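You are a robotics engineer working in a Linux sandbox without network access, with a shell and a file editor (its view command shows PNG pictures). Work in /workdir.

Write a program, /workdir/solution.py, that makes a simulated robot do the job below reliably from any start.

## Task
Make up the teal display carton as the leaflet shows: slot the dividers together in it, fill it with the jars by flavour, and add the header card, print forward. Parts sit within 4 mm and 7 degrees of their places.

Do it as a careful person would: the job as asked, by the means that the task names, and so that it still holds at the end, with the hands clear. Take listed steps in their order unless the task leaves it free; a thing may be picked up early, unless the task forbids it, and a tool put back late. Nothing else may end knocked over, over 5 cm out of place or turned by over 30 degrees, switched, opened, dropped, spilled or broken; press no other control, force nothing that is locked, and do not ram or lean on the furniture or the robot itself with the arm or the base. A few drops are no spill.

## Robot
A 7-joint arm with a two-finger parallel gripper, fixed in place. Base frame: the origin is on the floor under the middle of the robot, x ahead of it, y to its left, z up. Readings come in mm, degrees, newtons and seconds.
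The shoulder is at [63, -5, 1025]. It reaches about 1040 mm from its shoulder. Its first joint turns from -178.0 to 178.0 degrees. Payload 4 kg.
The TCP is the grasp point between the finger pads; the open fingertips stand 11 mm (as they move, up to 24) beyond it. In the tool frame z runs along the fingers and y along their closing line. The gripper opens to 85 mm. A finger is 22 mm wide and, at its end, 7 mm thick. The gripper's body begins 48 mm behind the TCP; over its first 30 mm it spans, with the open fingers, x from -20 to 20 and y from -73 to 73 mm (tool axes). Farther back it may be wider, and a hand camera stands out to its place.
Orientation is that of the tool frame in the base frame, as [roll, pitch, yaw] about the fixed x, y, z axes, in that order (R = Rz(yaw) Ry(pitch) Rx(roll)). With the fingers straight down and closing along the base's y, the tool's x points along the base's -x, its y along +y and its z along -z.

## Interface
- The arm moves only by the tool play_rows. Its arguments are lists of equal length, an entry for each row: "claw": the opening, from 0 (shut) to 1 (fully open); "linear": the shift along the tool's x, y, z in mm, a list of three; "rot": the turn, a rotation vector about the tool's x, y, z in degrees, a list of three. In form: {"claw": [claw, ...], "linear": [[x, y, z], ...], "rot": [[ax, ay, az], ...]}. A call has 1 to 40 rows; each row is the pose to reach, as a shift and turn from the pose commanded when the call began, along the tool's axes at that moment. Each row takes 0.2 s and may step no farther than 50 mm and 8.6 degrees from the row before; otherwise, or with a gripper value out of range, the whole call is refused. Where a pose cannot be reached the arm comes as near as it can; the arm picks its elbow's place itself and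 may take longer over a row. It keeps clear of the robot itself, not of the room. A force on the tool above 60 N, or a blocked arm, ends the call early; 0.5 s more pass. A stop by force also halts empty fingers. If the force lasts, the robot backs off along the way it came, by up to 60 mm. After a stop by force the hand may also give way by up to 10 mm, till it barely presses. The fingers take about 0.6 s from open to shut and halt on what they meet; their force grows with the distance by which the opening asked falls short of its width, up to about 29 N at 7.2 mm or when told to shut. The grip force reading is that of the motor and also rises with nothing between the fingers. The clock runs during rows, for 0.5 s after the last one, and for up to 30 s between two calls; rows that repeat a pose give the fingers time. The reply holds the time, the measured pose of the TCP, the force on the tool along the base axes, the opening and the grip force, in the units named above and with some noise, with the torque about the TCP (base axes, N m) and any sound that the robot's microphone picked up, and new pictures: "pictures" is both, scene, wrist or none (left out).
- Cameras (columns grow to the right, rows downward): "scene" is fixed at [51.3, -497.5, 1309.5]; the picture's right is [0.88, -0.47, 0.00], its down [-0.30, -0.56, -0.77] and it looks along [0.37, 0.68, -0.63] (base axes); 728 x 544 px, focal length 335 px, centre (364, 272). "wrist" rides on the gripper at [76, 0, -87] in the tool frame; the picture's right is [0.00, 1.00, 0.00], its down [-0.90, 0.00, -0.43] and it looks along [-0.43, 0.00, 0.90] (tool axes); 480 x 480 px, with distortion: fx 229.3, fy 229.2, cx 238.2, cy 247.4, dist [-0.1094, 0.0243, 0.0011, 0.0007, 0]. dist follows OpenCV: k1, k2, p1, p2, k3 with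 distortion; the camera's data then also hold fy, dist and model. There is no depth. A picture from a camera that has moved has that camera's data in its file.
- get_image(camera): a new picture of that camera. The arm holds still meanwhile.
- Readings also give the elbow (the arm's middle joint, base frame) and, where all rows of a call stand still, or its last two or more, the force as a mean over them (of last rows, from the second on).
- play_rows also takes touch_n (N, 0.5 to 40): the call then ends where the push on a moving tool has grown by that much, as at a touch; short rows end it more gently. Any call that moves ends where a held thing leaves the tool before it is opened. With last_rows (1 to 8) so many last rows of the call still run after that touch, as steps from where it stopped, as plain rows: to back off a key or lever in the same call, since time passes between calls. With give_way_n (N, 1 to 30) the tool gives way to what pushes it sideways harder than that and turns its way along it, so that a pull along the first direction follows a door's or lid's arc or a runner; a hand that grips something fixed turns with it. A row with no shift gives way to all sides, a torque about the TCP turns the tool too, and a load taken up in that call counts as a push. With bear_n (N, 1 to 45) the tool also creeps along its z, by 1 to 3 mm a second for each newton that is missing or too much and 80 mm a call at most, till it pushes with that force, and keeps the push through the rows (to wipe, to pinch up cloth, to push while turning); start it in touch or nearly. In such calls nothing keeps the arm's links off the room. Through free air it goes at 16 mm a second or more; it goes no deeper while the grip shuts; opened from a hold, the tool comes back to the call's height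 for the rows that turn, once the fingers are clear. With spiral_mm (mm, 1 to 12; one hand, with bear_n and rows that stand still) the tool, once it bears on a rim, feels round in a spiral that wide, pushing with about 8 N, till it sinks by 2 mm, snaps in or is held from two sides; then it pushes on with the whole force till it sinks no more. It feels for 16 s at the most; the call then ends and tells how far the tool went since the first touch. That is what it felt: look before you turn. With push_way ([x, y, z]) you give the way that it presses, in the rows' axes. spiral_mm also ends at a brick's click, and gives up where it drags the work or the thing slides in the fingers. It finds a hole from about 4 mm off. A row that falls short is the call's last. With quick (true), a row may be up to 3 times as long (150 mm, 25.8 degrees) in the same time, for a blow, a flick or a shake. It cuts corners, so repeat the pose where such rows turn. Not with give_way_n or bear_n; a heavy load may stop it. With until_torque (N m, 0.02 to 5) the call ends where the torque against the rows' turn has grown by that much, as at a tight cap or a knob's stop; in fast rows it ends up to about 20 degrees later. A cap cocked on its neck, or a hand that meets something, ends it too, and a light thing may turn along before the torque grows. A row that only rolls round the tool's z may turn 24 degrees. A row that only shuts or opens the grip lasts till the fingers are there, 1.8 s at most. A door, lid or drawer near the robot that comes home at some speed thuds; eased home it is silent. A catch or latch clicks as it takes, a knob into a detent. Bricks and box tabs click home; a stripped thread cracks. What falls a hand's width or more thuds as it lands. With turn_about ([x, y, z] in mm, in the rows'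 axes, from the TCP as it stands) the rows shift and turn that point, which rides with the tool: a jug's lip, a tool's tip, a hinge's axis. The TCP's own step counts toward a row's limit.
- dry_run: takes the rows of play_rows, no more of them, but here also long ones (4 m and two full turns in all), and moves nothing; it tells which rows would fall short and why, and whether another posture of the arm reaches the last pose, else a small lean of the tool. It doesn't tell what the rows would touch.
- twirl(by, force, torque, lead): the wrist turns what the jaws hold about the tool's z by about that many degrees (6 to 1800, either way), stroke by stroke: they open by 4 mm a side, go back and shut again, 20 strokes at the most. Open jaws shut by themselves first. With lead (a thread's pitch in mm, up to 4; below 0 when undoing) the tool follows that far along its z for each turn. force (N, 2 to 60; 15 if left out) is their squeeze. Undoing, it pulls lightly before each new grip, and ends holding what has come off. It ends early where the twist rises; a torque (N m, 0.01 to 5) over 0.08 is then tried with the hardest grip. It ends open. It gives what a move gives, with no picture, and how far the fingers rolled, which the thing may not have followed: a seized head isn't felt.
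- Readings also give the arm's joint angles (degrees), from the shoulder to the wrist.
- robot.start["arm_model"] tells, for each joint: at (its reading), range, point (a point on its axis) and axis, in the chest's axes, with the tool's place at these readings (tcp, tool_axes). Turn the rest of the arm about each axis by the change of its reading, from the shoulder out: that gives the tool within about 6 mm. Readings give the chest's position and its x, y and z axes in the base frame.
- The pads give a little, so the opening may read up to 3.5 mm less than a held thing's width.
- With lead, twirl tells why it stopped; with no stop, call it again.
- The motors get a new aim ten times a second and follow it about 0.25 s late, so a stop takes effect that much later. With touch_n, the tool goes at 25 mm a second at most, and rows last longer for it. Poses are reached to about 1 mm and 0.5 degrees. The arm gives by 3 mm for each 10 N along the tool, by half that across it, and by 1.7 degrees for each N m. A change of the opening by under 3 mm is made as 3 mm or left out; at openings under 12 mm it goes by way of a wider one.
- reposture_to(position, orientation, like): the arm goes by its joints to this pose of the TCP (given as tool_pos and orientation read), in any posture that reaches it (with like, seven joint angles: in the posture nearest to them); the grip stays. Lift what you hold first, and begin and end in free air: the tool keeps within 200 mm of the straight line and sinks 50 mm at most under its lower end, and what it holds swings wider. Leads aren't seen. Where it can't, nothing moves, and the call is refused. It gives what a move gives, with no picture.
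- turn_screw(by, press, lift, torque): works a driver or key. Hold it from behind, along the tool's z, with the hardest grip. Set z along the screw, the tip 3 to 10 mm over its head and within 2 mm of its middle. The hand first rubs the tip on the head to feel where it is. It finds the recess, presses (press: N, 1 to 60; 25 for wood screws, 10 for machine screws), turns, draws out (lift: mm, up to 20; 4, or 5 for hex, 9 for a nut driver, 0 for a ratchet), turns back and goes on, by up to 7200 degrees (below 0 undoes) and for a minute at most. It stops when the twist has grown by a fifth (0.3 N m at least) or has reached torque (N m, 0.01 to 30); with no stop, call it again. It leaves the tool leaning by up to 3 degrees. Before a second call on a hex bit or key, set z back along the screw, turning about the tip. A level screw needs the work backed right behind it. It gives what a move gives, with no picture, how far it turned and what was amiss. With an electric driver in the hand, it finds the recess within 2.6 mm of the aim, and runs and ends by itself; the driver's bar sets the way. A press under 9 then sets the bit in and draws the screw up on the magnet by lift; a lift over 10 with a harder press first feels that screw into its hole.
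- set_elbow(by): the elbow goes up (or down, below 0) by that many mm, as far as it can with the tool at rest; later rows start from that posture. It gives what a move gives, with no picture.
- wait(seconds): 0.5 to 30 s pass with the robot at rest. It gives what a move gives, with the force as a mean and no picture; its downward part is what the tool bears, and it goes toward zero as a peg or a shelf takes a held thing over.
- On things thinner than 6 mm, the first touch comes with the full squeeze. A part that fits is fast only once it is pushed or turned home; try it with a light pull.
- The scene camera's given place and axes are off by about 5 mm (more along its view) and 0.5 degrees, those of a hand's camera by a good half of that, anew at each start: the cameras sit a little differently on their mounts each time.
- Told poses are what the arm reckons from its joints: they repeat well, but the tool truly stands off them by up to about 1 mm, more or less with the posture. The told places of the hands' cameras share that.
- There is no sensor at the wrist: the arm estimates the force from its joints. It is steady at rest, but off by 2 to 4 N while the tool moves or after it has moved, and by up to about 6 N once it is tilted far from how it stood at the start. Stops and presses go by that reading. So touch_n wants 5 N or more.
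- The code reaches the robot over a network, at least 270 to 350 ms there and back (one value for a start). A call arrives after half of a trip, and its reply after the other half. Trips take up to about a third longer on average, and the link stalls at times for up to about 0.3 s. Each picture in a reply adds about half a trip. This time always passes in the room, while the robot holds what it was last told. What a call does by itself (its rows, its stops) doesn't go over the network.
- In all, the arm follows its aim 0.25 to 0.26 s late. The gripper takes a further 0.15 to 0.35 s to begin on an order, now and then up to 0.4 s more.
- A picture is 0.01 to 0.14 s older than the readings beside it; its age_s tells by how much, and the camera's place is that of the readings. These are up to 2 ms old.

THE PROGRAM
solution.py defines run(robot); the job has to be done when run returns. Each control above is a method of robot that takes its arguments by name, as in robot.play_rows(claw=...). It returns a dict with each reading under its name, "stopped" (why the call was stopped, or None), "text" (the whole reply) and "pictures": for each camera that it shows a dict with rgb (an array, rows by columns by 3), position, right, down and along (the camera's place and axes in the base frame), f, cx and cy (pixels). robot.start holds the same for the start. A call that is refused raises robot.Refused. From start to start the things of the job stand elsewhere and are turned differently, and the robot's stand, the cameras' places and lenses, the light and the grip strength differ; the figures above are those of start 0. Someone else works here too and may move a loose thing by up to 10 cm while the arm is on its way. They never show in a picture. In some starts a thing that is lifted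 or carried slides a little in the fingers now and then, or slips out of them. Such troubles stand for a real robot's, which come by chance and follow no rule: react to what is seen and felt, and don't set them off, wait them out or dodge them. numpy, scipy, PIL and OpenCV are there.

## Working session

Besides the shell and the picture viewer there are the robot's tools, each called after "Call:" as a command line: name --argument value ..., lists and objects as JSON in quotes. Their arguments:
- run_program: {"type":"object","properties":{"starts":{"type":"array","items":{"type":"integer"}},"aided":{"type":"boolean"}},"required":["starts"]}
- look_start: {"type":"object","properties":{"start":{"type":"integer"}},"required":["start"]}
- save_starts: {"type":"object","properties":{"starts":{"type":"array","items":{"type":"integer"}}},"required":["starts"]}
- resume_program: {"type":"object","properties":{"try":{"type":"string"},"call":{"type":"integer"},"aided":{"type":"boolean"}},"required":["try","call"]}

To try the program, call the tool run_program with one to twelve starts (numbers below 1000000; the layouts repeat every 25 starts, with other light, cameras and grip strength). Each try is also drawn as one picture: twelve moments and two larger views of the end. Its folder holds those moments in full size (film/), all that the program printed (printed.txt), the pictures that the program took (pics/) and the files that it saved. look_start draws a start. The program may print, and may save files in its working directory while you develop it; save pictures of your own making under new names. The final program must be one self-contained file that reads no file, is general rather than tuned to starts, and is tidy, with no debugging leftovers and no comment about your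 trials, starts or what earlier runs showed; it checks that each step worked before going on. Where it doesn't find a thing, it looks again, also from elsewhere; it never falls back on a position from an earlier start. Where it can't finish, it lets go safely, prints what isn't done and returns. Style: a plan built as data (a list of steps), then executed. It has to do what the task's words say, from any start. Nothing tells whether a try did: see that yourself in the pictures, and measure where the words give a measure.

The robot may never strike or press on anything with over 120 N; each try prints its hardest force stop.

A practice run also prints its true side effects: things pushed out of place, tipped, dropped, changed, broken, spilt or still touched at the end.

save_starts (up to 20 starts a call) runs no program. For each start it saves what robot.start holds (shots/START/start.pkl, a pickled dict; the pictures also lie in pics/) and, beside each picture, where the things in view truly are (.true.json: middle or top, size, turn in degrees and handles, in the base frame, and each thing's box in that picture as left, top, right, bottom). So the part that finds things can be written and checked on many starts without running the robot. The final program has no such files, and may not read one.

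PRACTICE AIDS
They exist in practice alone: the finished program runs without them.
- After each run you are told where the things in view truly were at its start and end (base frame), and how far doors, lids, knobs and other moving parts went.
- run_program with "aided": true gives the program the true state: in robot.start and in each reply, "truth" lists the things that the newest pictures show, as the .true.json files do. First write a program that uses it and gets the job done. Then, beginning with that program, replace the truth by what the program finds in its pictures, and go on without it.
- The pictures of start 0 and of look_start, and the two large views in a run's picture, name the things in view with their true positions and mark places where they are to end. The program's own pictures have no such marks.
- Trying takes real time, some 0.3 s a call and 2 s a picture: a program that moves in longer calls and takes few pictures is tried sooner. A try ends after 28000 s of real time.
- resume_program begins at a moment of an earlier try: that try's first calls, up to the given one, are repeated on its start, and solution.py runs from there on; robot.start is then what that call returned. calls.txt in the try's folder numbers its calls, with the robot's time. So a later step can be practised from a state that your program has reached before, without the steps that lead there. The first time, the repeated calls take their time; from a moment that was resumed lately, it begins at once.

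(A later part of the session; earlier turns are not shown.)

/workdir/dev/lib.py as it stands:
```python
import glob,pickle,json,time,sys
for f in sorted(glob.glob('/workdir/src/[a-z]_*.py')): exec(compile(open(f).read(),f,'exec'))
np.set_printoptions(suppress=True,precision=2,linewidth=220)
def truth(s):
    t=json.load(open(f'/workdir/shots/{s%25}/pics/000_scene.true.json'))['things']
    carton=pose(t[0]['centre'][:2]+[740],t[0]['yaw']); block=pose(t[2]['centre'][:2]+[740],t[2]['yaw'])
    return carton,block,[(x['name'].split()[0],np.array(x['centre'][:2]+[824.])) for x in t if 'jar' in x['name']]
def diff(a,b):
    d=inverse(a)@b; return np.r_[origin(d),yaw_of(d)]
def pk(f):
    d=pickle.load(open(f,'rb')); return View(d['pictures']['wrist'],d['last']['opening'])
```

```bash
cd /workdir && cat src/f_looking.py
```

```text
# ------------------------------------------------------------------ looking

# Wide views, as: turn from the carton's azimuth, distance short of the carton, tilt of the hand.
LOOKOUTS = ((0, 170, 35), (30, 170, 35), (-3, 290, 4), (-22, 170, 35), (-30, 300, 6),
            (25, 260, 8), (42, 110, 35), (18, 60, 40), (-14, 60, 35))
# Close views of the carton, as: turn of the hand from its azimuth, slant of the line of sight.
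CARTON_VIEWS = ((70, 18), (70, -12), (0, -8), (-70, -12), (-70, 18))


class Scout:
    """Takes the hand about the bench and keeps track of the things on it."""

    def __init__(self, robot):
        self.robot, self.arm, self.bench = robot, Arm(robot), Bench()
        self.held = None    # the part in the fingers, with its frame in the hand's
        self.cast = 0.0     # how far the light shifts the hues of the lids

    def travel(self, goal, look=False):
        arm = self.arm
        points = hand_points(max(arm.opening, arm.claw))
        if self.held:
            points = np.vstack([points, outline(self.held)])
        else:
            arm.raise_elbow()
        arrived = arm.play(plan_route(arm, goal, points, self.bench, 30 if self.held else 42), look)
        self.check_hold()
        if not arrived:
            raise Setback("the hand did not get where it should")
        return arm.view

    def check_hold(self):
        arm = self.arm
        if self.held and (arm.opening < max(self.held.size[1] - 10, 1.0) or "left the tool" in str(arm.reply["stopped"])):
            name, self.held = self.held.name, None
            raise Setback(f"the {name} has slipped out of the fingers")

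    def in_the_way(self, without=None):
        """The solids that may hide something from the hand's camera."""
        tall = [solid for solid in self.bench.parts(without) if solid.size[2] > CARTON[2]]
        return tall + ([self.held.solid(self.arm.hand)] if self.held else [])

    def lookout(self, near, turn, short, tilt):
        arm = self.arm
        azimuth, distance = arm.azimuth(near) + turn, np.linalg.norm((near - arm.shoulder)[:2])
        place = arm.shoulder * (1, 1, 0) + heading(azimuth) * max(distance - short, 320) + Z * (self.bench.table + 350)
        return self.travel(arm.within_reach(pose(place, azimuth, tilt)), look=True)

    def inspect(self, target, yaws, slants, distance):
        """A close view of a target from the easiest of the given directions; earlier ones are preferred."""
        arm, solids, points = self.arm, self.bench.solids(), hand_points(self.arm.claw)
        hands = [arm.within_reach(arm.viewpoint(target, yaw, slant, distance + more))
                 for more in (0, 40, 90) for slant in slants for yaw in yaws]
        costs = [arm.strain(hand) + crowding(clearance(apply(hand, points), solids), 8) + 4 * k / len(hands)
                 for k, hand in enumerate(hands)]
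        return self.travel(hands[int(np.argmin(costs))], look=True)

    def spot_carton(self):
        """Roughly where the carton is, from the fixed camera or else from a look round."""
        near = spot_carton(View(self.robot.get_image(camera="scene")["pictures"]["scene"]))
        for azimuth in (0, -50, -100, 50, 100, 150):
            if near is None:
                self.arm.face(azimuth)
                near = spot_carton(self.lookout(self.arm.shoulder + heading(azimuth) * 600, 0, 170, 35))
        if near is None:
            raise Setback("the carton is not in sight")
        return near

    def note_carton(self, view, near):
        """Finds the carton in a view, turned as nearly as it can be as before.  Tells whether it did."""
        bench = self.bench
        found = search_carton(view, near * (1, 1, 0), bench.table)
        if found is not None and bench.carton is not None:
            found = found @ pose(yaw=90 * round((yaw_of(bench.carton) - yaw_of(found)) / 90))
        fit = max((fit_carton(view, guess, [part.solid(guess) for part in bench.contents if part.size[2] > CARTON[2]],
                              rise=5.0 if bench.carton is None else 0.01)
                   for guess in (bench.carton, found) if guess is not None), default=Fit(0))
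        dbg('note_carton', fit.frame, fit.share)  #dbg
        if fit.share > 0.5:
            bench.carton = fit.frame
        return fit.share > 0.5

    def relocate_carton(self, near):
        """Finds the carton in a wide view, which it returns."""
        for lookout in LOOKOUTS:
            if self.note_carton(self.lookout(near, *lookout), near):
                return self.arm.view
        raise Setback("the carton is not in sight")

    def measure_carton(self):
        """Finds the empty carton and its front, and how the hand's camera sits on its mount."""
        arm, bench = self.arm, self.bench
        near = self.spot_carton() if bench.carton is None else origin(bench.carton)
        arm.face(arm.azimuth(near))
        arm.claw = 0.0
        views = [self.relocate_carton(near)]
        rim = apply(bench.carton, Z * CARTON[2])
        for turn, slant in CARTON_VIEWS:
            hand = arm.viewpoint(rim, arm.azimuth(rim) + turn, slant, 255)
            views.append(self.travel(arm.within_reach(hand), look=True))
        carton, lead = face_carton(views[1:], calibrate(views, bench.carton)[1])
        correction, carton, agreed = calibrate(views, carton)
        dbg('calibrated', origin(correction), turn_of(correction), carton, lead, agreed)  #dbg
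        if lead < 0.2 or agreed[1:].min() < 0.5:
            raise Setback("the views of the carton disagree")
        arm.correction, bench.carton = correction, carton

    def note_block(self, views):
        """Finds the block where it was, or else anywhere near the carton.  Tells whether it did."""
        bench, fits = self.bench, [Fit(0)]
        yaws = np.arange(0, 360, 3) if bench.block is None else yaw_of(bench.block) + np.arange(-60, 61, 3)
        for guess in (bench.block, search_block(views, origin(bench.carton), bench.table, bench.stock, yaws)):
            if guess is not None:
                nearest_first = sorted(views, key=lambda view: np.linalg.norm(view.eye - origin(guess)))
                block, _, agreed = fit_block(nearest_first, guess, bench.stock, [])
                fits.append(Fit(agreed.mean(), block))
        dbg('note_block', max(fits).frame, *[fit.share for fit in fits])  #dbg
        if max(fits).share > 0.4:
            bench.block = max(fits).frame
        return max(fits).share > 0.4

    def note_jars(self, views):
        """Notes the jars that the views show and that are still to be packed.  Tells whether they are all there."""
        bench = self.bench
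        filled = [part.solid(bench.carton) for part in bench.contents if part.kind in COLUMNS]
        lids = [(place, hue) for score, place, hue, saturation
                in search_lids(views, origin(bench.carton), 600, bench.table + JAR[2])
                if score > 0.43 and saturation > 0.12 and flavour_of(hue)]
        self.cast = colour_cast([hue for _, hue in lids]) if lids else self.cast
        lids = [(place, flavour_of(hue - self.cast)) for place, hue in lids if clearance(place[None], filled) > 0]
        dbg('note_jars', self.cast, *[f'{str(f)[0]} {p[:2].round()}' for p, f in lids])  #dbg
        bench.jars, missing = [], 0
        for flavour in COLUMNS:
            due = len(ROWS) - sum(part.kind == flavour for part in bench.contents)
            feet = [place - Z * JAR[2] for place, seen in lids if seen == flavour][:due]
            bench.jars += [Part(flavour, pose(foot + Z * CARTON_FLOOR * (Solid(bench.carton, CARTON).distance(foot + Z) < 0)))
                           for foot in feet]
            missing += due - len(feet)
        return not missing

    def survey(self):
        """Looks over the bench, from one place after another, until all the things are found."""
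        bench = self.bench
        self.arm.claw = 0.0
        views, block_seen = [self.relocate_carton(origin(bench.carton))], not bench.stock
        for lookout in LOOKOUTS[1:]:
            views.append(self.lookout(origin(bench.carton), *lookout))
            if len(views) >= 3:
                block_seen = block_seen or self.note_block(views)
                if self.note_jars(views) and block_seen:
                    return
        raise Setback("some jars are not in sight" if block_seen else "the cards are not in sight")

    def sight_carton(self):
        """The carton's frame, brought up to date from the latest picture."""
        bench = self.bench
        stayed, moved = (fit_carton(self.arm.view, bench.carton, self.in_the_way(), reaches) for reaches in ((2.5, 2), (8, 4, 2)))
        fit = moved if moved.share > stayed.share + 0.08 else stayed
        dbg('sight_carton', fit.frame, 'moved', inverse(bench.carton) @ fit.frame, fit.share)  #dbg
        if fit.share < 0.5:
            raise Setback("the carton is not where it was")
        bench.carton = fit.frame
        return fit.frame

    def sight_block(self, views, card):
        """Brings the block and its cards up to date from close views of one of them."""
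        bench = self.bench
        block, seats, agreed = fit_block(views, bench.block, bench.stock, replace(bench, block=None).solids())
        dbg('sight_block', block, 'moved', inverse(bench.block) @ block, agreed, np.array([s[0, 3] for s in seats]), np.array([angles(s)[2] for s in seats]))  #dbg
        if min(agreed.mean(), agreed[bench.stock.index(card)]) < 0.45:
            raise Setback(f"the {card.name} is not where it was")
        bench.block = block
        for part, seat in zip(bench.stock, seats):
            part.seat = seat

    def lid_shift(self, view, jar, holder):
        """How far a close view shows a standing jar's lid from where it should be; None if it is not there."""
        top = apply(holder @ jar.seat, Z * JAR[2])
        lids = [place for _, place, hue, saturation in search_lids([view], top, 60, top[2])
                if np.linalg.norm(place - top) < 10 and (saturation < 0.4 or abs(hue - self.cast - LID_HUES[jar.kind]) < 14)]
        seen, agreed = fit_lid(view, lids[0]) if lids else (top, 0.0)
        dbg('lid_shift', jar.kind, seen - top, agreed)  #dbg
        return (seen - top) * (1, 1, 0) if agreed > 0.5 else None

    def shown_packed(self, part):
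        """Whether the latest picture shows a part in its place in the carton."""
        view, carton = self.arm.view, self.bench.carton
        if part.kind in COLUMNS:
            shift = self.lid_shift(view, part, carton)
            return shift is not None and np.linalg.norm(shift) < 5
        if part.kind == "header":
            return print_shown(view, carton @ part.seat)
        return fit_card(view, part.solid(carton), self.in_the_way()).share > 0.4

    def not_packed(self, parts):
        """Those of the parts that no view from above, of up to three, shows in their places in the carton."""
        arm, bench = self.arm, self.bench
        arm.claw = 0.0
        middle = apply(bench.carton, Z * CARTON[2])
        for turns, slants in (((0, 45, -45), (0, -8)), ((80, 55), (-4, 6)), ((-80, -55), (6, -4))):
            if parts and self.note_carton(self.inspect(middle, arm.azimuth(middle) + np.array(turns), slants, 280), middle):
                parts = [part for part in parts if not self.shown_packed(part)]
        return parts

    def check_display(self):
        """Checks the jars and the header; the dividers, checked as they went in, are hidden between the jars."""
        amiss = self.not_packed([part for part in self.bench.contents if part.size[2] > CARTON[2]])
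        if amiss:
            raise Setback("not seen in its place: " + ", ".join(part.name for part in amiss))
```

```bash
cd /workdir && cat src/g_packing.py src/z_debug.py build.py dev/t3.py dev/log.sh
```

```text
# ------------------------------------------------------------------ packing

@dataclass
class Slot:
    """How a card is fed into a slot, one corner after the other."""
    depth: float
    span: float     # between the two corners
    sway: float     # each corner sways sideways so far as it sinks, until it catches
    lead: float     # the first corner keeps so far from its end of the slot,
    push: float     # and is then pushed so far against that end, to make room for the second
    snag: float     # a corner that is pushed up with this force has stayed on the rim
    flat: tuple     # a place beside the slot that bears the whole card

    def frame(self, along, first, second):
        """The card's frame from the slot's mouth, with each corner given as (across, height)."""
        (across, height), (yaw, cant) = np.add(first, second) / 2, np.degrees(np.subtract(second, first) / self.span)
        return pose((along, across, height), yaw, cant)

    def sinking(self):
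        count = 65 if self.sway else 5
        return list(zip(self.sway * np.sin(np.arange(count) * np.pi / 4), np.linspace(2.5, -3.5, count)))

    def first_corner(self):
        return ([self.frame(self.lead, (y, z), (y, z + 11)) for y, z in self.sinking()]
                + [self.frame(along, (0, -6), (0, 5)) for along in np.linspace(self.lead, -self.push, 7)])

    def second_corner(self, along):
        return ([self.frame(along, (0, -6), corner) for corner in self.sinking()]
                + [self.frame(along + 0.2 * self.push, (0, z), (0, z)) for z in (-6, -7.5, -9)])


SLOTS = {"brown": Slot(ENTRY, 174, 2.4, 1, 3, 3.3, (0, -4.5, 0)),
         "white": Slot(ENTRY, 164, 0.0, 4, 3, 3.3, (9, 8, 0)),
         "header": Slot(ENTRY, 160, 3.2, 6, 4, 5.0, (0, -4.0, 0)),
         "block": Slot(BLOCK[2] - BLOCK_FLOOR, BLOCK[0], 3.2, 0, 0, 6.0, (0, 6, 0))}
ATTEMPTS = 7


class Packer(Scout):
    """Carries out the steps of the plan."""

    def __init__(self, robot):
        super().__init__(robot)
        self.taken = None           # the part that was picked up and is not yet set down, as it stood before
        self.jams = 0               # how often it has failed to go in
        self.block_drawn = False
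        self.carton_home = None     # where the carton stood before it was drawn nearer

    # Gripping and letting go.

    def rise(self, height, look=False):
        self.arm.move(self.arm.within_reach(raised(self.arm.aim, height)), step=10, look=look)
        self.check_hold()

    def height_over(self, hand):
        return origin(self.arm.hand)[2] - origin(hand)[2]

    def grasp(self, hand, part):
        """Comes down on a part from above and shuts the fingers on it."""
        arm, width, opening = self.arm, part.size[1], self.arm.claw
        if not arm.lower(hand):
            self.rise(50)
            raise Setback(f"the fingers met something on their way to the {part.name}")
        arm.grip(0.0)
        dbg('grasp', part.name, arm.opening)  #dbg
        if not max(width - 5, 1.0) < arm.opening < width + 2.5:
            self.let_go(opening)
            raise Setback(f"the fingers did not shut on the {part.name}")

    def let_go(self, opening, look=False):
        self.arm.grip(opening)
        self.held = None
        self.rise(50, look)

    def leave_packed(self, goal, opening):
        """Lets go of a part in the carton and makes sure that it is in its place."""
        self.let_go(opening, look=True)
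        self.bench.contents.append(goal)
        if not self.shown_packed(goal) and self.not_packed([goal]):
            self.bench.contents.remove(goal)
            raise Setback(f"the {goal.name} is not in its place")
        self.taken = None

    def put_back(self):
        """Sets the held part down as it stood before."""
        arm, bench = self.arm, self.bench
        if self.held.kind in CARDS:
            self.stow_card(SPARE_SLOTS if self.held.kind == "header" else [upright(self.taken.seat)])
            return
        hand = self.taken.seat @ inverse(self.held.seat)
        self.travel(raised(hand, JAR[2] + HOVER))
        arm.lower(raised(hand, -2), force=6)
        self.let_go(JAR_RELEASE)
        bench.jars.append(self.taken)
        self.taken = None

    # Cards.

    def card_view(self, card):
        self.arm.claw = CARD_OPENING
        top = apply(self.bench.block @ card.seat, Z * (card.size[2] - 15))
        return self.inspect(top, yaw_of(self.bench.block) + np.array([90, 120, 60]), (22, 14), 230)

    def grasp_card(self, card, holder, seats, solids):
        """Measures a card in the block and grips it in a way that also suits one of the seats of a holder."""
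        arm, bench = self.arm, self.bench
        side = self.card_view(card)
        self.sight_block([side], card)
        grip = card_placing(arm, holder, seats, card_grips(arm, bench, card), solids)
        if grip.hand is None:
            raise Setback(f"the {card.name} is out of reach")
        above = card.size[2] + 38 - origin(grip.hand)[2]
        self.sight_block([side, self.travel(raised(bench.block @ card.seat @ grip.hand, above), look=True)], card)
        self.grasp(bench.block @ card.seat @ grip.hand, card)
        return grip

    def pick_card(self, kind, holder, seats):
        """Draws a card out of the block."""
        arm, bench, card = self.arm, self.bench, self.bench.card(kind)
        grip = self.grasp_card(card, holder, seats, bench.solids(card))
        hand = inverse(bench.block @ card.seat) @ arm.hand
        self.held = Part(kind, inverse(pose(origin(hand) * (1, 0, 1), angles(grip.hand)[0], angles(hand)[1])))
        self.taken, self.jams = card, 0
        bench.stock.remove(card)
        straight = bench.block @ upright(card.seat) @ grip.hand
        arm.play(arm.line(arm.aim, straight, 4) + arm.line(straight, raised(straight, 2 * SLOTS["block"].depth), 8))
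        self.check_hold()

    def bring_card(self, holder, seats, slot):
        """Carries the held card over the handiest of a holder's seats, which it returns, and takes a picture."""
        grip = card_placing(self.arm, holder, seats, [Grip(0, inverse(self.held.seat))], self.bench.solids())
        if grip.hand is None:
            raise Setback(f"the place for the {self.held.name} is out of reach")
        self.travel(raised(holder @ grip.seat @ grip.hand, slot.depth + HOVER), look=True)
        dbg('HELD', self.held.kind, self.arm.hand @ self.held.seat @ pose(Z * self.held.size[2] / 2))  #dbg
        return grip.seat

    def square_card(self, flat):
        """Presses the held card's edge on a flat, which squares it and tells how far it has slid in the fingers."""
        hand = flat @ inverse(self.held.seat)
        self.arm.lower(raised(hand, -10), step=2, force=11)
        self.check_hold()
        slid = self.height_over(hand)
        dbg('squared', slid)  #dbg
        self.rise(10 - min(slid, 0), look=True)
        if slid < -6:
            self.jams += ATTEMPTS
            raise Jam(f"the {self.held.name} sits askew in the fingers")
        self.held.seat = self.held.seat @ pose(-Z * slid)
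        if self.held.kind != "header":
            fit = fit_card(self.arm.view, self.held.solid(self.arm.hand))
            self.held.seat = self.held.seat @ (fit.frame if fit.share > 0.7 else pose())

    def feed(self, seat, slot, frames, unloaded, look=False):
        """Takes the held card through frames at a slot's mouth.  Tells whether it went freely."""
        arm = self.arm
        path = [raised(seat, slot.depth) @ frame @ inverse(self.held.seat) for frame in frames]
        went = arm.play(arm.line(arm.aim, path[0], 3, 1) + path, look, touch_n=11)
        self.check_hold()
        dbg('fed', arm.push - unloaded)  #dbg
        return went and arm.push - unloaded < slot.snag + 0.5 * self.jams

    def slot_in(self, locate, slot):
        """Feeds the held card into a slot and pushes it home.  locate gives the seat from the latest picture."""
        arm, unloaded = self.arm, self.arm.push
        slot = replace(slot, sway=max(slot.sway, 2.0 * bool(self.jams)) * (-1) ** self.jams)
        self.square_card(raised(locate(), slot.depth) @ pose(slot.flat))
        seat = locate()
        if self.feed(seat, slot, slot.first_corner(), unloaded, look=True):
            seat = locate()
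            along = origin(inverse(seat) @ arm.aim @ self.held.seat)[0] + 0.2 * slot.push
            if self.feed(seat, slot, slot.second_corner(along), unloaded):
                arm.feel(raised(seat @ inverse(self.held.seat), -3.5), force=10)
                self.check_hold()
        short = self.height_over(seat @ inverse(self.held.seat))
        dbg('slot_in short', short)  #dbg
        if not -1.6 < short < 3:
            self.jams += 1
            self.rise(slot.depth + HOVER - short)
            raise Jam(f"the {self.held.name} did not go in")

    def add_card(self, goal):
        bench, slot = self.bench, SLOTS[goal.kind]
        if self.held and self.jams >= 3:
            self.put_back()
        if not self.held:
            self.pick_card(goal.kind, bench.carton, seats_of(goal))
        seat = self.bring_card(bench.carton, seats_of(goal), slot)
        self.slot_in(lambda: self.sight_carton() @ seat, slot)
        self.leave_packed(goal, CARD_OPENING)

    def stow_card(self, slots):
        """Stands the held card in one of the block's slots."""
        bench, kind = self.bench, self.held.kind
        seat = self.bring_card(bench.block, slots, SLOTS["block"])
        self.slot_in(lambda: bench.block @ seat, SLOTS["block"])
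        self.let_go(CARD_OPENING)
        bench.stock.append(Part(kind, seat))
        self.taken = None

    def set_header_aside(self):
        """Moves the header to the front of the block: next to it the hand has no room over the last divider."""
        if not self.held:
            if origin(self.bench.card("header").seat)[1] < -BLOCK_PITCH / 2:
                return
            self.pick_card("header", self.bench.block, SPARE_SLOTS)
        self.stow_card(SPARE_SLOTS)

    def draw_block(self):
        """Where the header is out of reach, draws the block a little nearer by the divider in its middle."""
        arm, bench = self.arm, self.bench
        pull, turn = (0, 0) if self.block_drawn else block_draw(arm, bench)
        dbg('block_draw', pull, turn)  #dbg
        if not pull:
            return
        card, path = bench.card("white"), block_path(bench.block, pull, turn)
        grip = self.grasp_card(card, path[-1], [card.seat], [])
        self.block_drawn = True
        arm.play([block @ card.seat @ grip.hand for block in path], touch_n=12)
        block = arm.hand @ inverse(card.seat @ grip.hand)
        bench.block = pose((*origin(block)[:2], bench.table), yaw_of(block))
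        self.let_go(CARD_OPENING)

    def find_card(self, goal):
        """Looks for a card that has left the fingers: in the block, then in its place in the carton."""
        bench, lost = self.bench, self.taken
        view = self.card_view(lost)
        cards = [Part(lost.kind, slot) for slot in bench.empty_slots()]
        shares = [fit_block([view], bench.block, bench.stock + [card], [])[2][-1] for card in cards]
        dbg('find_card', np.array(shares))  #dbg
        if max(shares) > 0.6:
            bench.stock.append(cards[int(np.argmax(shares))])
        elif goal and not self.not_packed([goal]):
            bench.contents.append(goal)
        else:
            raise Setback(f"the {lost.name} has fallen where it cannot be picked up")

    # Jars.

    def grasp_jar(self, jar, hand, opening, holder=np.eye(4)):
        """Measures a standing jar from close by and grips it.  Returns its frame."""
        self.arm.claw = JAR_OPENING
        shift = self.lid_shift(self.travel(raised(holder @ jar.seat @ hand @ pose(-15 * X), 55), look=True), jar, holder)
        if shift is None:
            raise Setback(f"the {jar.name} is not where it was")
        if opening != JAR_OPENING:
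            self.arm.grip(opening)
        self.grasp(pose(shift) @ holder @ jar.seat @ hand, jar)
        return pose(shift) @ holder @ jar.seat

    def pick_jar(self, goal):
        arm, bench = self.arm, self.bench
        for opening in (JAR_OPENING, JAR_RELEASE):
            grips = {jar: jar_grip(arm, bench, jar, goal, opening) for jar in bench.jars if jar.kind == goal.kind}
            jar = min(grips, key=grips.get, default=None)
            if jar and np.isfinite(grips[jar].cost):
                jar.seat = self.grasp_jar(jar, grips[jar].hand, opening)
                self.held, self.taken = Part(jar.kind, inverse(grips[jar].hand)), jar
                bench.jars.remove(jar)
                return
        raise Setback(f"no {goal.name} is within reach")

    def add_jar(self, goal):
        arm, bench = self.arm, self.bench
        if not self.held:
            self.pick_jar(goal)
        hold = inverse(self.held.seat)
        hand = goal.seat @ pose(yaw=jar_placing(arm, bench, goal, hold)[1]) @ hold
        self.travel(raised(bench.carton @ hand, JAR[2] + HOVER), look=True)
        dbg('HELD', self.held.kind, self.arm.hand @ self.held.seat @ pose(Z * self.held.size[2] / 2))  #dbg
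        arm.lower(raised(self.sight_carton() @ hand, -1.5))
        self.check_hold()
        short = self.height_over(bench.carton @ hand)
        dbg('jar short', short)  #dbg
        if short > HOVER:
            self.rise(JAR[2] + HOVER - short)
            self.put_back()
            raise Jam(f"the {goal.name} did not go in")
        self.leave_packed(goal, JAR_RELEASE)

    # The carton.

    def drag_carton(self, shift):
        """Slides the filled carton over the table by its middle jar."""
        arm, bench = self.arm, self.bench
        jar = min((part for part in bench.contents if part.kind in COLUMNS), key=lambda p: np.linalg.norm(origin(p.seat)))
        hold = jar_hold(6)
        yaw = best_heading(arm, bench.carton @ jar.seat, hold, np.arange(0, 360, 7.5), JAR_RELEASE, bench.solids(jar), -1)[1]
        self.grasp_jar(jar, pose(yaw=yaw) @ hold, JAR_RELEASE, bench.carton)
        start = arm.hand
        arm.feel(pose(shift + 2 * unit(shift) + Z) @ arm.aim, force=20)
        moved = (origin(arm.hand) - origin(start)) * (1, 1, 0)
        arm.move(pose(-2 * unit(shift) - Z) @ arm.aim)
        bench.carton = pose(moved - 2 * unit(shift)) @ bench.carton
        self.let_go(JAR_RELEASE)
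        self.check_display()

    def draw_carton(self):
        shift = carton_draw(self.arm, self.bench)
        dbg('carton_draw', shift)  #dbg
        if shift.any():
            if self.carton_home is None:
                self.carton_home = origin(self.bench.carton)
            self.drag_carton(shift)

    def return_carton(self):
        if self.carton_home is not None and np.linalg.norm(self.carton_home - origin(self.bench.carton)) > 15:
            self.drag_carton(self.carton_home - origin(self.bench.carton))

    # Steps.

    def take_stock(self, goal):
        """Finds out afresh where things are."""
        if self.held:
            self.relocate_carton(origin(self.bench.carton))
            return
        self.survey()
        if self.taken and self.taken.kind in CARDS:
            self.find_card(goal)
        self.taken = None

    def do(self, step):
        """Tries a step until it has worked.  Tells whether it has."""
        dbg('=====', step.text)  #dbg
        unsure = False
        for _ in range(ATTEMPTS):
            try:
                if unsure and self.bench.block is not None:
                    self.take_stock(step.part)
                if step.part not in self.bench.contents:
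                    getattr(self, step.action)(*[step.part] if step.part else [])
                return True
            except (Setback, self.robot.Refused) as setback:
                print(f"Could not {step.text}: {setback}")
                if "in sight" in str(setback) or "fallen" in str(setback): return False  #dbg
                unsure = not isinstance(setback, Jam)
        return False

    def stand_down(self):
        """Sets down whatever is still held and takes the hand clear."""
        try:
            if self.held:
                self.put_back()
        except (Setback, self.robot.Refused):
            self.arm.lower(raised(self.arm.aim, self.bench.table + 30 - origin(self.arm.aim)[2]), force=6)
            self.let_go(JAR_RELEASE)
        self.rise(max(self.bench.table + 320 - origin(self.arm.aim)[2], 0))


def run(robot):
    robot = Recorder(robot)  #dbg
    packer = Packer(robot)
    undone = list(itertools.dropwhile(packer.do, PLAN))
    packer.stand_down()
    print("Not done: " + "; ".join(step.text for step in undone) if undone else "The display is made up.")


import pickle, time, traceback, builtins
np.set_printoptions(suppress=True, precision=2, linewidth=250)
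_LOG = [None]
def _fmt(x):
    if isinstance(x, np.ndarray) and x.shape == (4, 4):
        return '<' + ' '.join(f'{v:.1f}' for v in origin(x)) + '|' + ' '.join(f'{v:.1f}' for v in angles(x)) + '>'
    if isinstance(x, np.ndarray) and x.ndim == 1:
        return '[' + ' '.join(f'{v:.2f}'.rstrip('0').rstrip('.') for v in x) + ']'
    if isinstance(x, (float, np.floating)):
        return f'{x:.2f}'
    return str(x)
def dbg(*a):
    if _LOG[0]: builtins.print(*map(_fmt, a), file=_LOG[0])
def print(*a, **k):
    dbg('PRINT', *a); builtins.print(*a, **k)
class Recorder:
    def __init__(s, robot):
        s._r = robot; s.start = robot.start; s.Refused = robot.Refused; s.n = 0; s.seen = {}
        s.replay = type(robot).__name__ == 'Replay'
        if not s.replay:
            _LOG[0] = open('log.txt', 'w', buffering=1)
            s.f = open('replies.pkl', 'wb'); s.save('start', {}, robot.start)
        s.truth(robot.start)
    def save(s, name, kw, r):
        if s.replay: return
        r = dict(r)
        r['pictures'] = {c: dict(p, rgb=cv2.imencode('.png', np.asarray(p['rgb']))[1]) for c, p in (r.get('pictures') or {}).items()}
        pickle.dump((name, kw, r), s.f); s.f.flush()
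    def truth(s, r):
        t = r.get('truth') or []
        if isinstance(t, dict): t = t.get('things', [])
        for x in t:
            key = (x['name'], tuple(x.get('centre', ())), x.get('yaw'), x.get('tilt'))
            if key not in s.seen and any(w in x['name'] for w in ('jar', 'strip', 'header', 'carton')):
                s.seen[key] = 1; dbg('      TRUE', *key)
    def __getattr__(s, name):
        f = getattr(s._r, name)
        def call(**kw):
            r = f(**kw); s.n += 1; s.save(name, kw, r)
            if 'tool_pos' in r:
                dbg(f'  #{s.n}', name[:5], len(kw.get('claw', ())), 'T' * ('touch_n' in kw) + 'P' * bool(r.get('pictures')), f"t{r['time']:.0f}", np.array(r['tool_pos']), 'F', np.array(r['wrist_force']), 'op', r['opening'],
                    'q', np.round(r['joint angles']), (r['stopped'] or '')[:70], r.get('sound') or '')
            else:
                dbg(f'  #{s.n}', name, 'P')
            s.truth(r)
            return r
        return call
import glob,sys,re
final='final' in sys.argv
src=''.join(open(f).read() for f in sorted(glob.glob('/workdir/src/[a-y]_*.py')))
if final: src=''.join(l for l in src.splitlines(True) if not l.rstrip().endswith('#dbg'))
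else: src+=open('/workdir/src/z_debug.py').read()
compile(src,'solution.py','exec')
open('/workdir/solution.py','w').write(src.rstrip()+'\n'); print(len(src.splitlines()),'lines')
from lib import *
class Fake:
    def __init__(s,n): s.start=pickle.load(open(f'../shots/{n}/start.pkl','rb'))
    def get_image(s,camera): return s.start
def show(g): 
    return 'NONE' if g.hand is None else f'[{g.cost:.1f} u{g.hand[0,3]:.0f} y{angles(g.hand)[0]:.0f} t{angles(g.hand)[1]:.0f} s{g.seat[1,3]:.0f}]'
for s in (map(int,sys.argv[1:]) if sys.argv[1:] else range(25)):
    arm=Arm(Fake(s)); C,B,J=truth(s); t=time.time()
    b=Bench(C,B,jars=[Part(n,pose(p-Z*84)) for n,p in J]); o=[]
    def route(a,goal,held):
        arm.aim=a
        try: r=plan_route(arm,goal,np.vstack([hand_points(3),outline(held)]),b.solids(),30); return ''
        except Setback: return '!ROUTE'
    for st in PLAN:
        if st.action=='add_card':
            c=[c for c in b.stock if c.kind==st.part.kind][0]; g=card_placing(arm,b.carton,seats_of(st.part),card_grips(arm,b,c),b.solids(c)); b.stock.remove(c)
            if g.cost>6 or c.kind=='header': o.append(c.kind[0]+show(g))
            if g.hand is not None: o.append(route(raised(b.block@c.seat@g.hand,30),raised(b.carton@g.seat@g.hand,ENTRY+HOVER),Part(c.kind,inverse(g.hand))))
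            b.contents.append(st.part)
        if st.action=='set_header_aside':
            c=b.stock[-1]; g=card_placing(arm,b.block,SPARE_SLOTS,card_grips(arm,b,c),b.solids(c)); o.append('aside'+show(g)); b.stock.remove(c)
            if g.hand is not None: o.append(route(raised(b.block@c.seat@g.hand,30),raised(b.block@g.seat@g.hand,16+HOVER),Part(c.kind,inverse(g.hand)))); c.seat=g.seat
            b.stock.append(c)
        if st.action=='draw_block':
            d=block_draw(arm,b); o.append(str(d)); b.block=block_path(b.block,*d)[-1]
        if st.action=='draw_carton':
            d=carton_draw(arm,b); o.append(f'pull{np.linalg.norm(d):.0f}'); b.carton=pose(d)@b.carton
        if st.action=='add_jar':
            g,j=min(((jar_grip(arm,b,j,st.part,70),j) for j in b.jars if j.kind==st.part.kind),key=lambda x:x[0].cost)
            b.jars.remove(j); b.contents.append(st.part)
            if g.cost>7: o.append(f'j{g.cost:.0f}/{angles(g.hand)[1]:.0f}')
    print(s,' '.join(x for x in o if x),f'{time.time()-t:.0f}s',flush=True)
#!/bin/bash
# usage: log.sh run [from-pattern] [lines]
awk '/^      miss/{sub(/^      miss/," m"); printf "%s", $0; next}{printf "\n%s", $0}' /workdir/runs/$1/log.txt | sed -E 's/ divider strip| trial jar//; s/: the force on the tool changed by as much as was ask[a-z]*//; '"${Q:-s/ q \[[^]]*\]//}"'' | cut -c1-${W:-230} | sed -n "/${2:-=====}/,\$p" | head -${3:-400}
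```

```bash
cd /workdir/dev && sed -i 's/outline(held)\]),b.solids(),30)/outline(held)]),b,30)/' t3.py && nproc && (for g in "0 1 2 3 4 5 6" "7 8 9 10 11 12" "13 14 15 16 17 18" "19 20 21 22 23 24"; do python3 t3.py $g & done; wait) 2>&1 | sort -n
```

```text
2
0 (0, 0) aside[5.6 u8 y180 t42 s-41] w[8.0 u53 y180 t14 s-4] pull0 h[0.6 u3 y180 t14 s86] 11s
1 (0, 0) aside[0.3 u3 y180 t14 s-82] pull0 h[0.5 u3 y180 t14 s86] 9s
2 (0, 0) aside[1.0 u4 y180 t21 s-82] pull0 h[0.4 u1 y180 t7 s86] 10s
3 (0, 0) aside[3.4 u1 y-0 t-7 s-82] pull60 h[1.7 u-4 y180 t-21 s86] 10s
4 (0, 0) aside[6.5 u8 y180 t42 s-41] w[7.4 u53 y180 t14 s-4] pull0 h[0.4 u3 y180 t14 s86] 12s
5 (38, -21) aside[1.8 u4 y180 t21 s-41] pull100 h[0.9 u0 y180 t-0 s86] 11s
6 (38, -21) aside[1.9 u6 y180 t28 s-41] pull0 h[1.0 u0 y180 t-0 s86] 6s
7 (14, -14) aside[2.1 u6 y180 t28 s-41] pull0 h[0.2 u1 y180 t7 s86] 10s
8 (0, 0) aside[4.2 u8 y180 t42 s-41] pull100 h[1.6 u1 y180 t7 s86] 8s
9 (0, 0) aside[5.9 u8 y180 t42 s-41] pull0 h[0.3 u1 y180 t7 s86] 11s
10 (0, 0) aside[0.7 u4 y180 t21 s-82] pull0 h[0.3 u3 y180 t14 s86] 10s
11 (0, 0) aside[2.4 u7 y180 t35 s-41] pull0 h[0.6 u3 y180 t14 s86] 11s
12 (38, -21) aside[1.6 u6 y180 t28 s-41] pull0 h[3.8 u1 y-0 t-7 s86] 13s
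13 (0, 0) aside[0.7 u4 y180 t21 s-82] pull0 h[1.6 u6 y180 t28 s86] 10s
14 (0, 0) aside[1.4 u6 y180 t28 s-82] pull0 h[5.8 u0 y180 t-0 s86] 11s
15 (0, 0) aside[1.0 u4 y180 t21 s-82] pull0 h[0.3 u0 y180 t-0 s86] 11s
16 (0, 0) aside[0.3 u3 y180 t14 s-82] pull0 h[0.6 u3 y180 t14 s86] 10s
17 (0, 0) aside[0.7 u4 y180 t21 s-82] pull0 h[0.2 u1 y180 t7 s86] 11s
18 (0, 0) aside[1.4 u6 y180 t28 s-82] pull0 h[1.0 u4 y180 t21 s86] 10s
19 (0, 0) aside[5.5 u8 y180 t42 s-41] pull0 h[3.5 u6 y180 t28 s86] 11s
20 (0, 0) aside[1.0 u4 y180 t21 s-82] pull0 h[0.4 u3 y180 t14 s86] 10s
21 (0, 0) aside[0.4 u3 y180 t14 s-82] pull0 h[0.1 u0 y180 t-0 s86] 11s
22 (0, 0) aside[0.8 u4 y180 t21 s-82] pull0 h[0.1 u0 y180 t-0 s86] 10s
23 (0, 0) aside[1.4 u6 y180 t28 s-82] pull0 h[0.2 u1 y180 t7 s86] 10s
24 (0, 0) aside[0.3 u3 y180 t14 s-82] pull0 h[2.9 u0 y180 t-0 s86] 11s
```

```bash
cd /workdir && python3 build.py
```

```text
1619 lines
```

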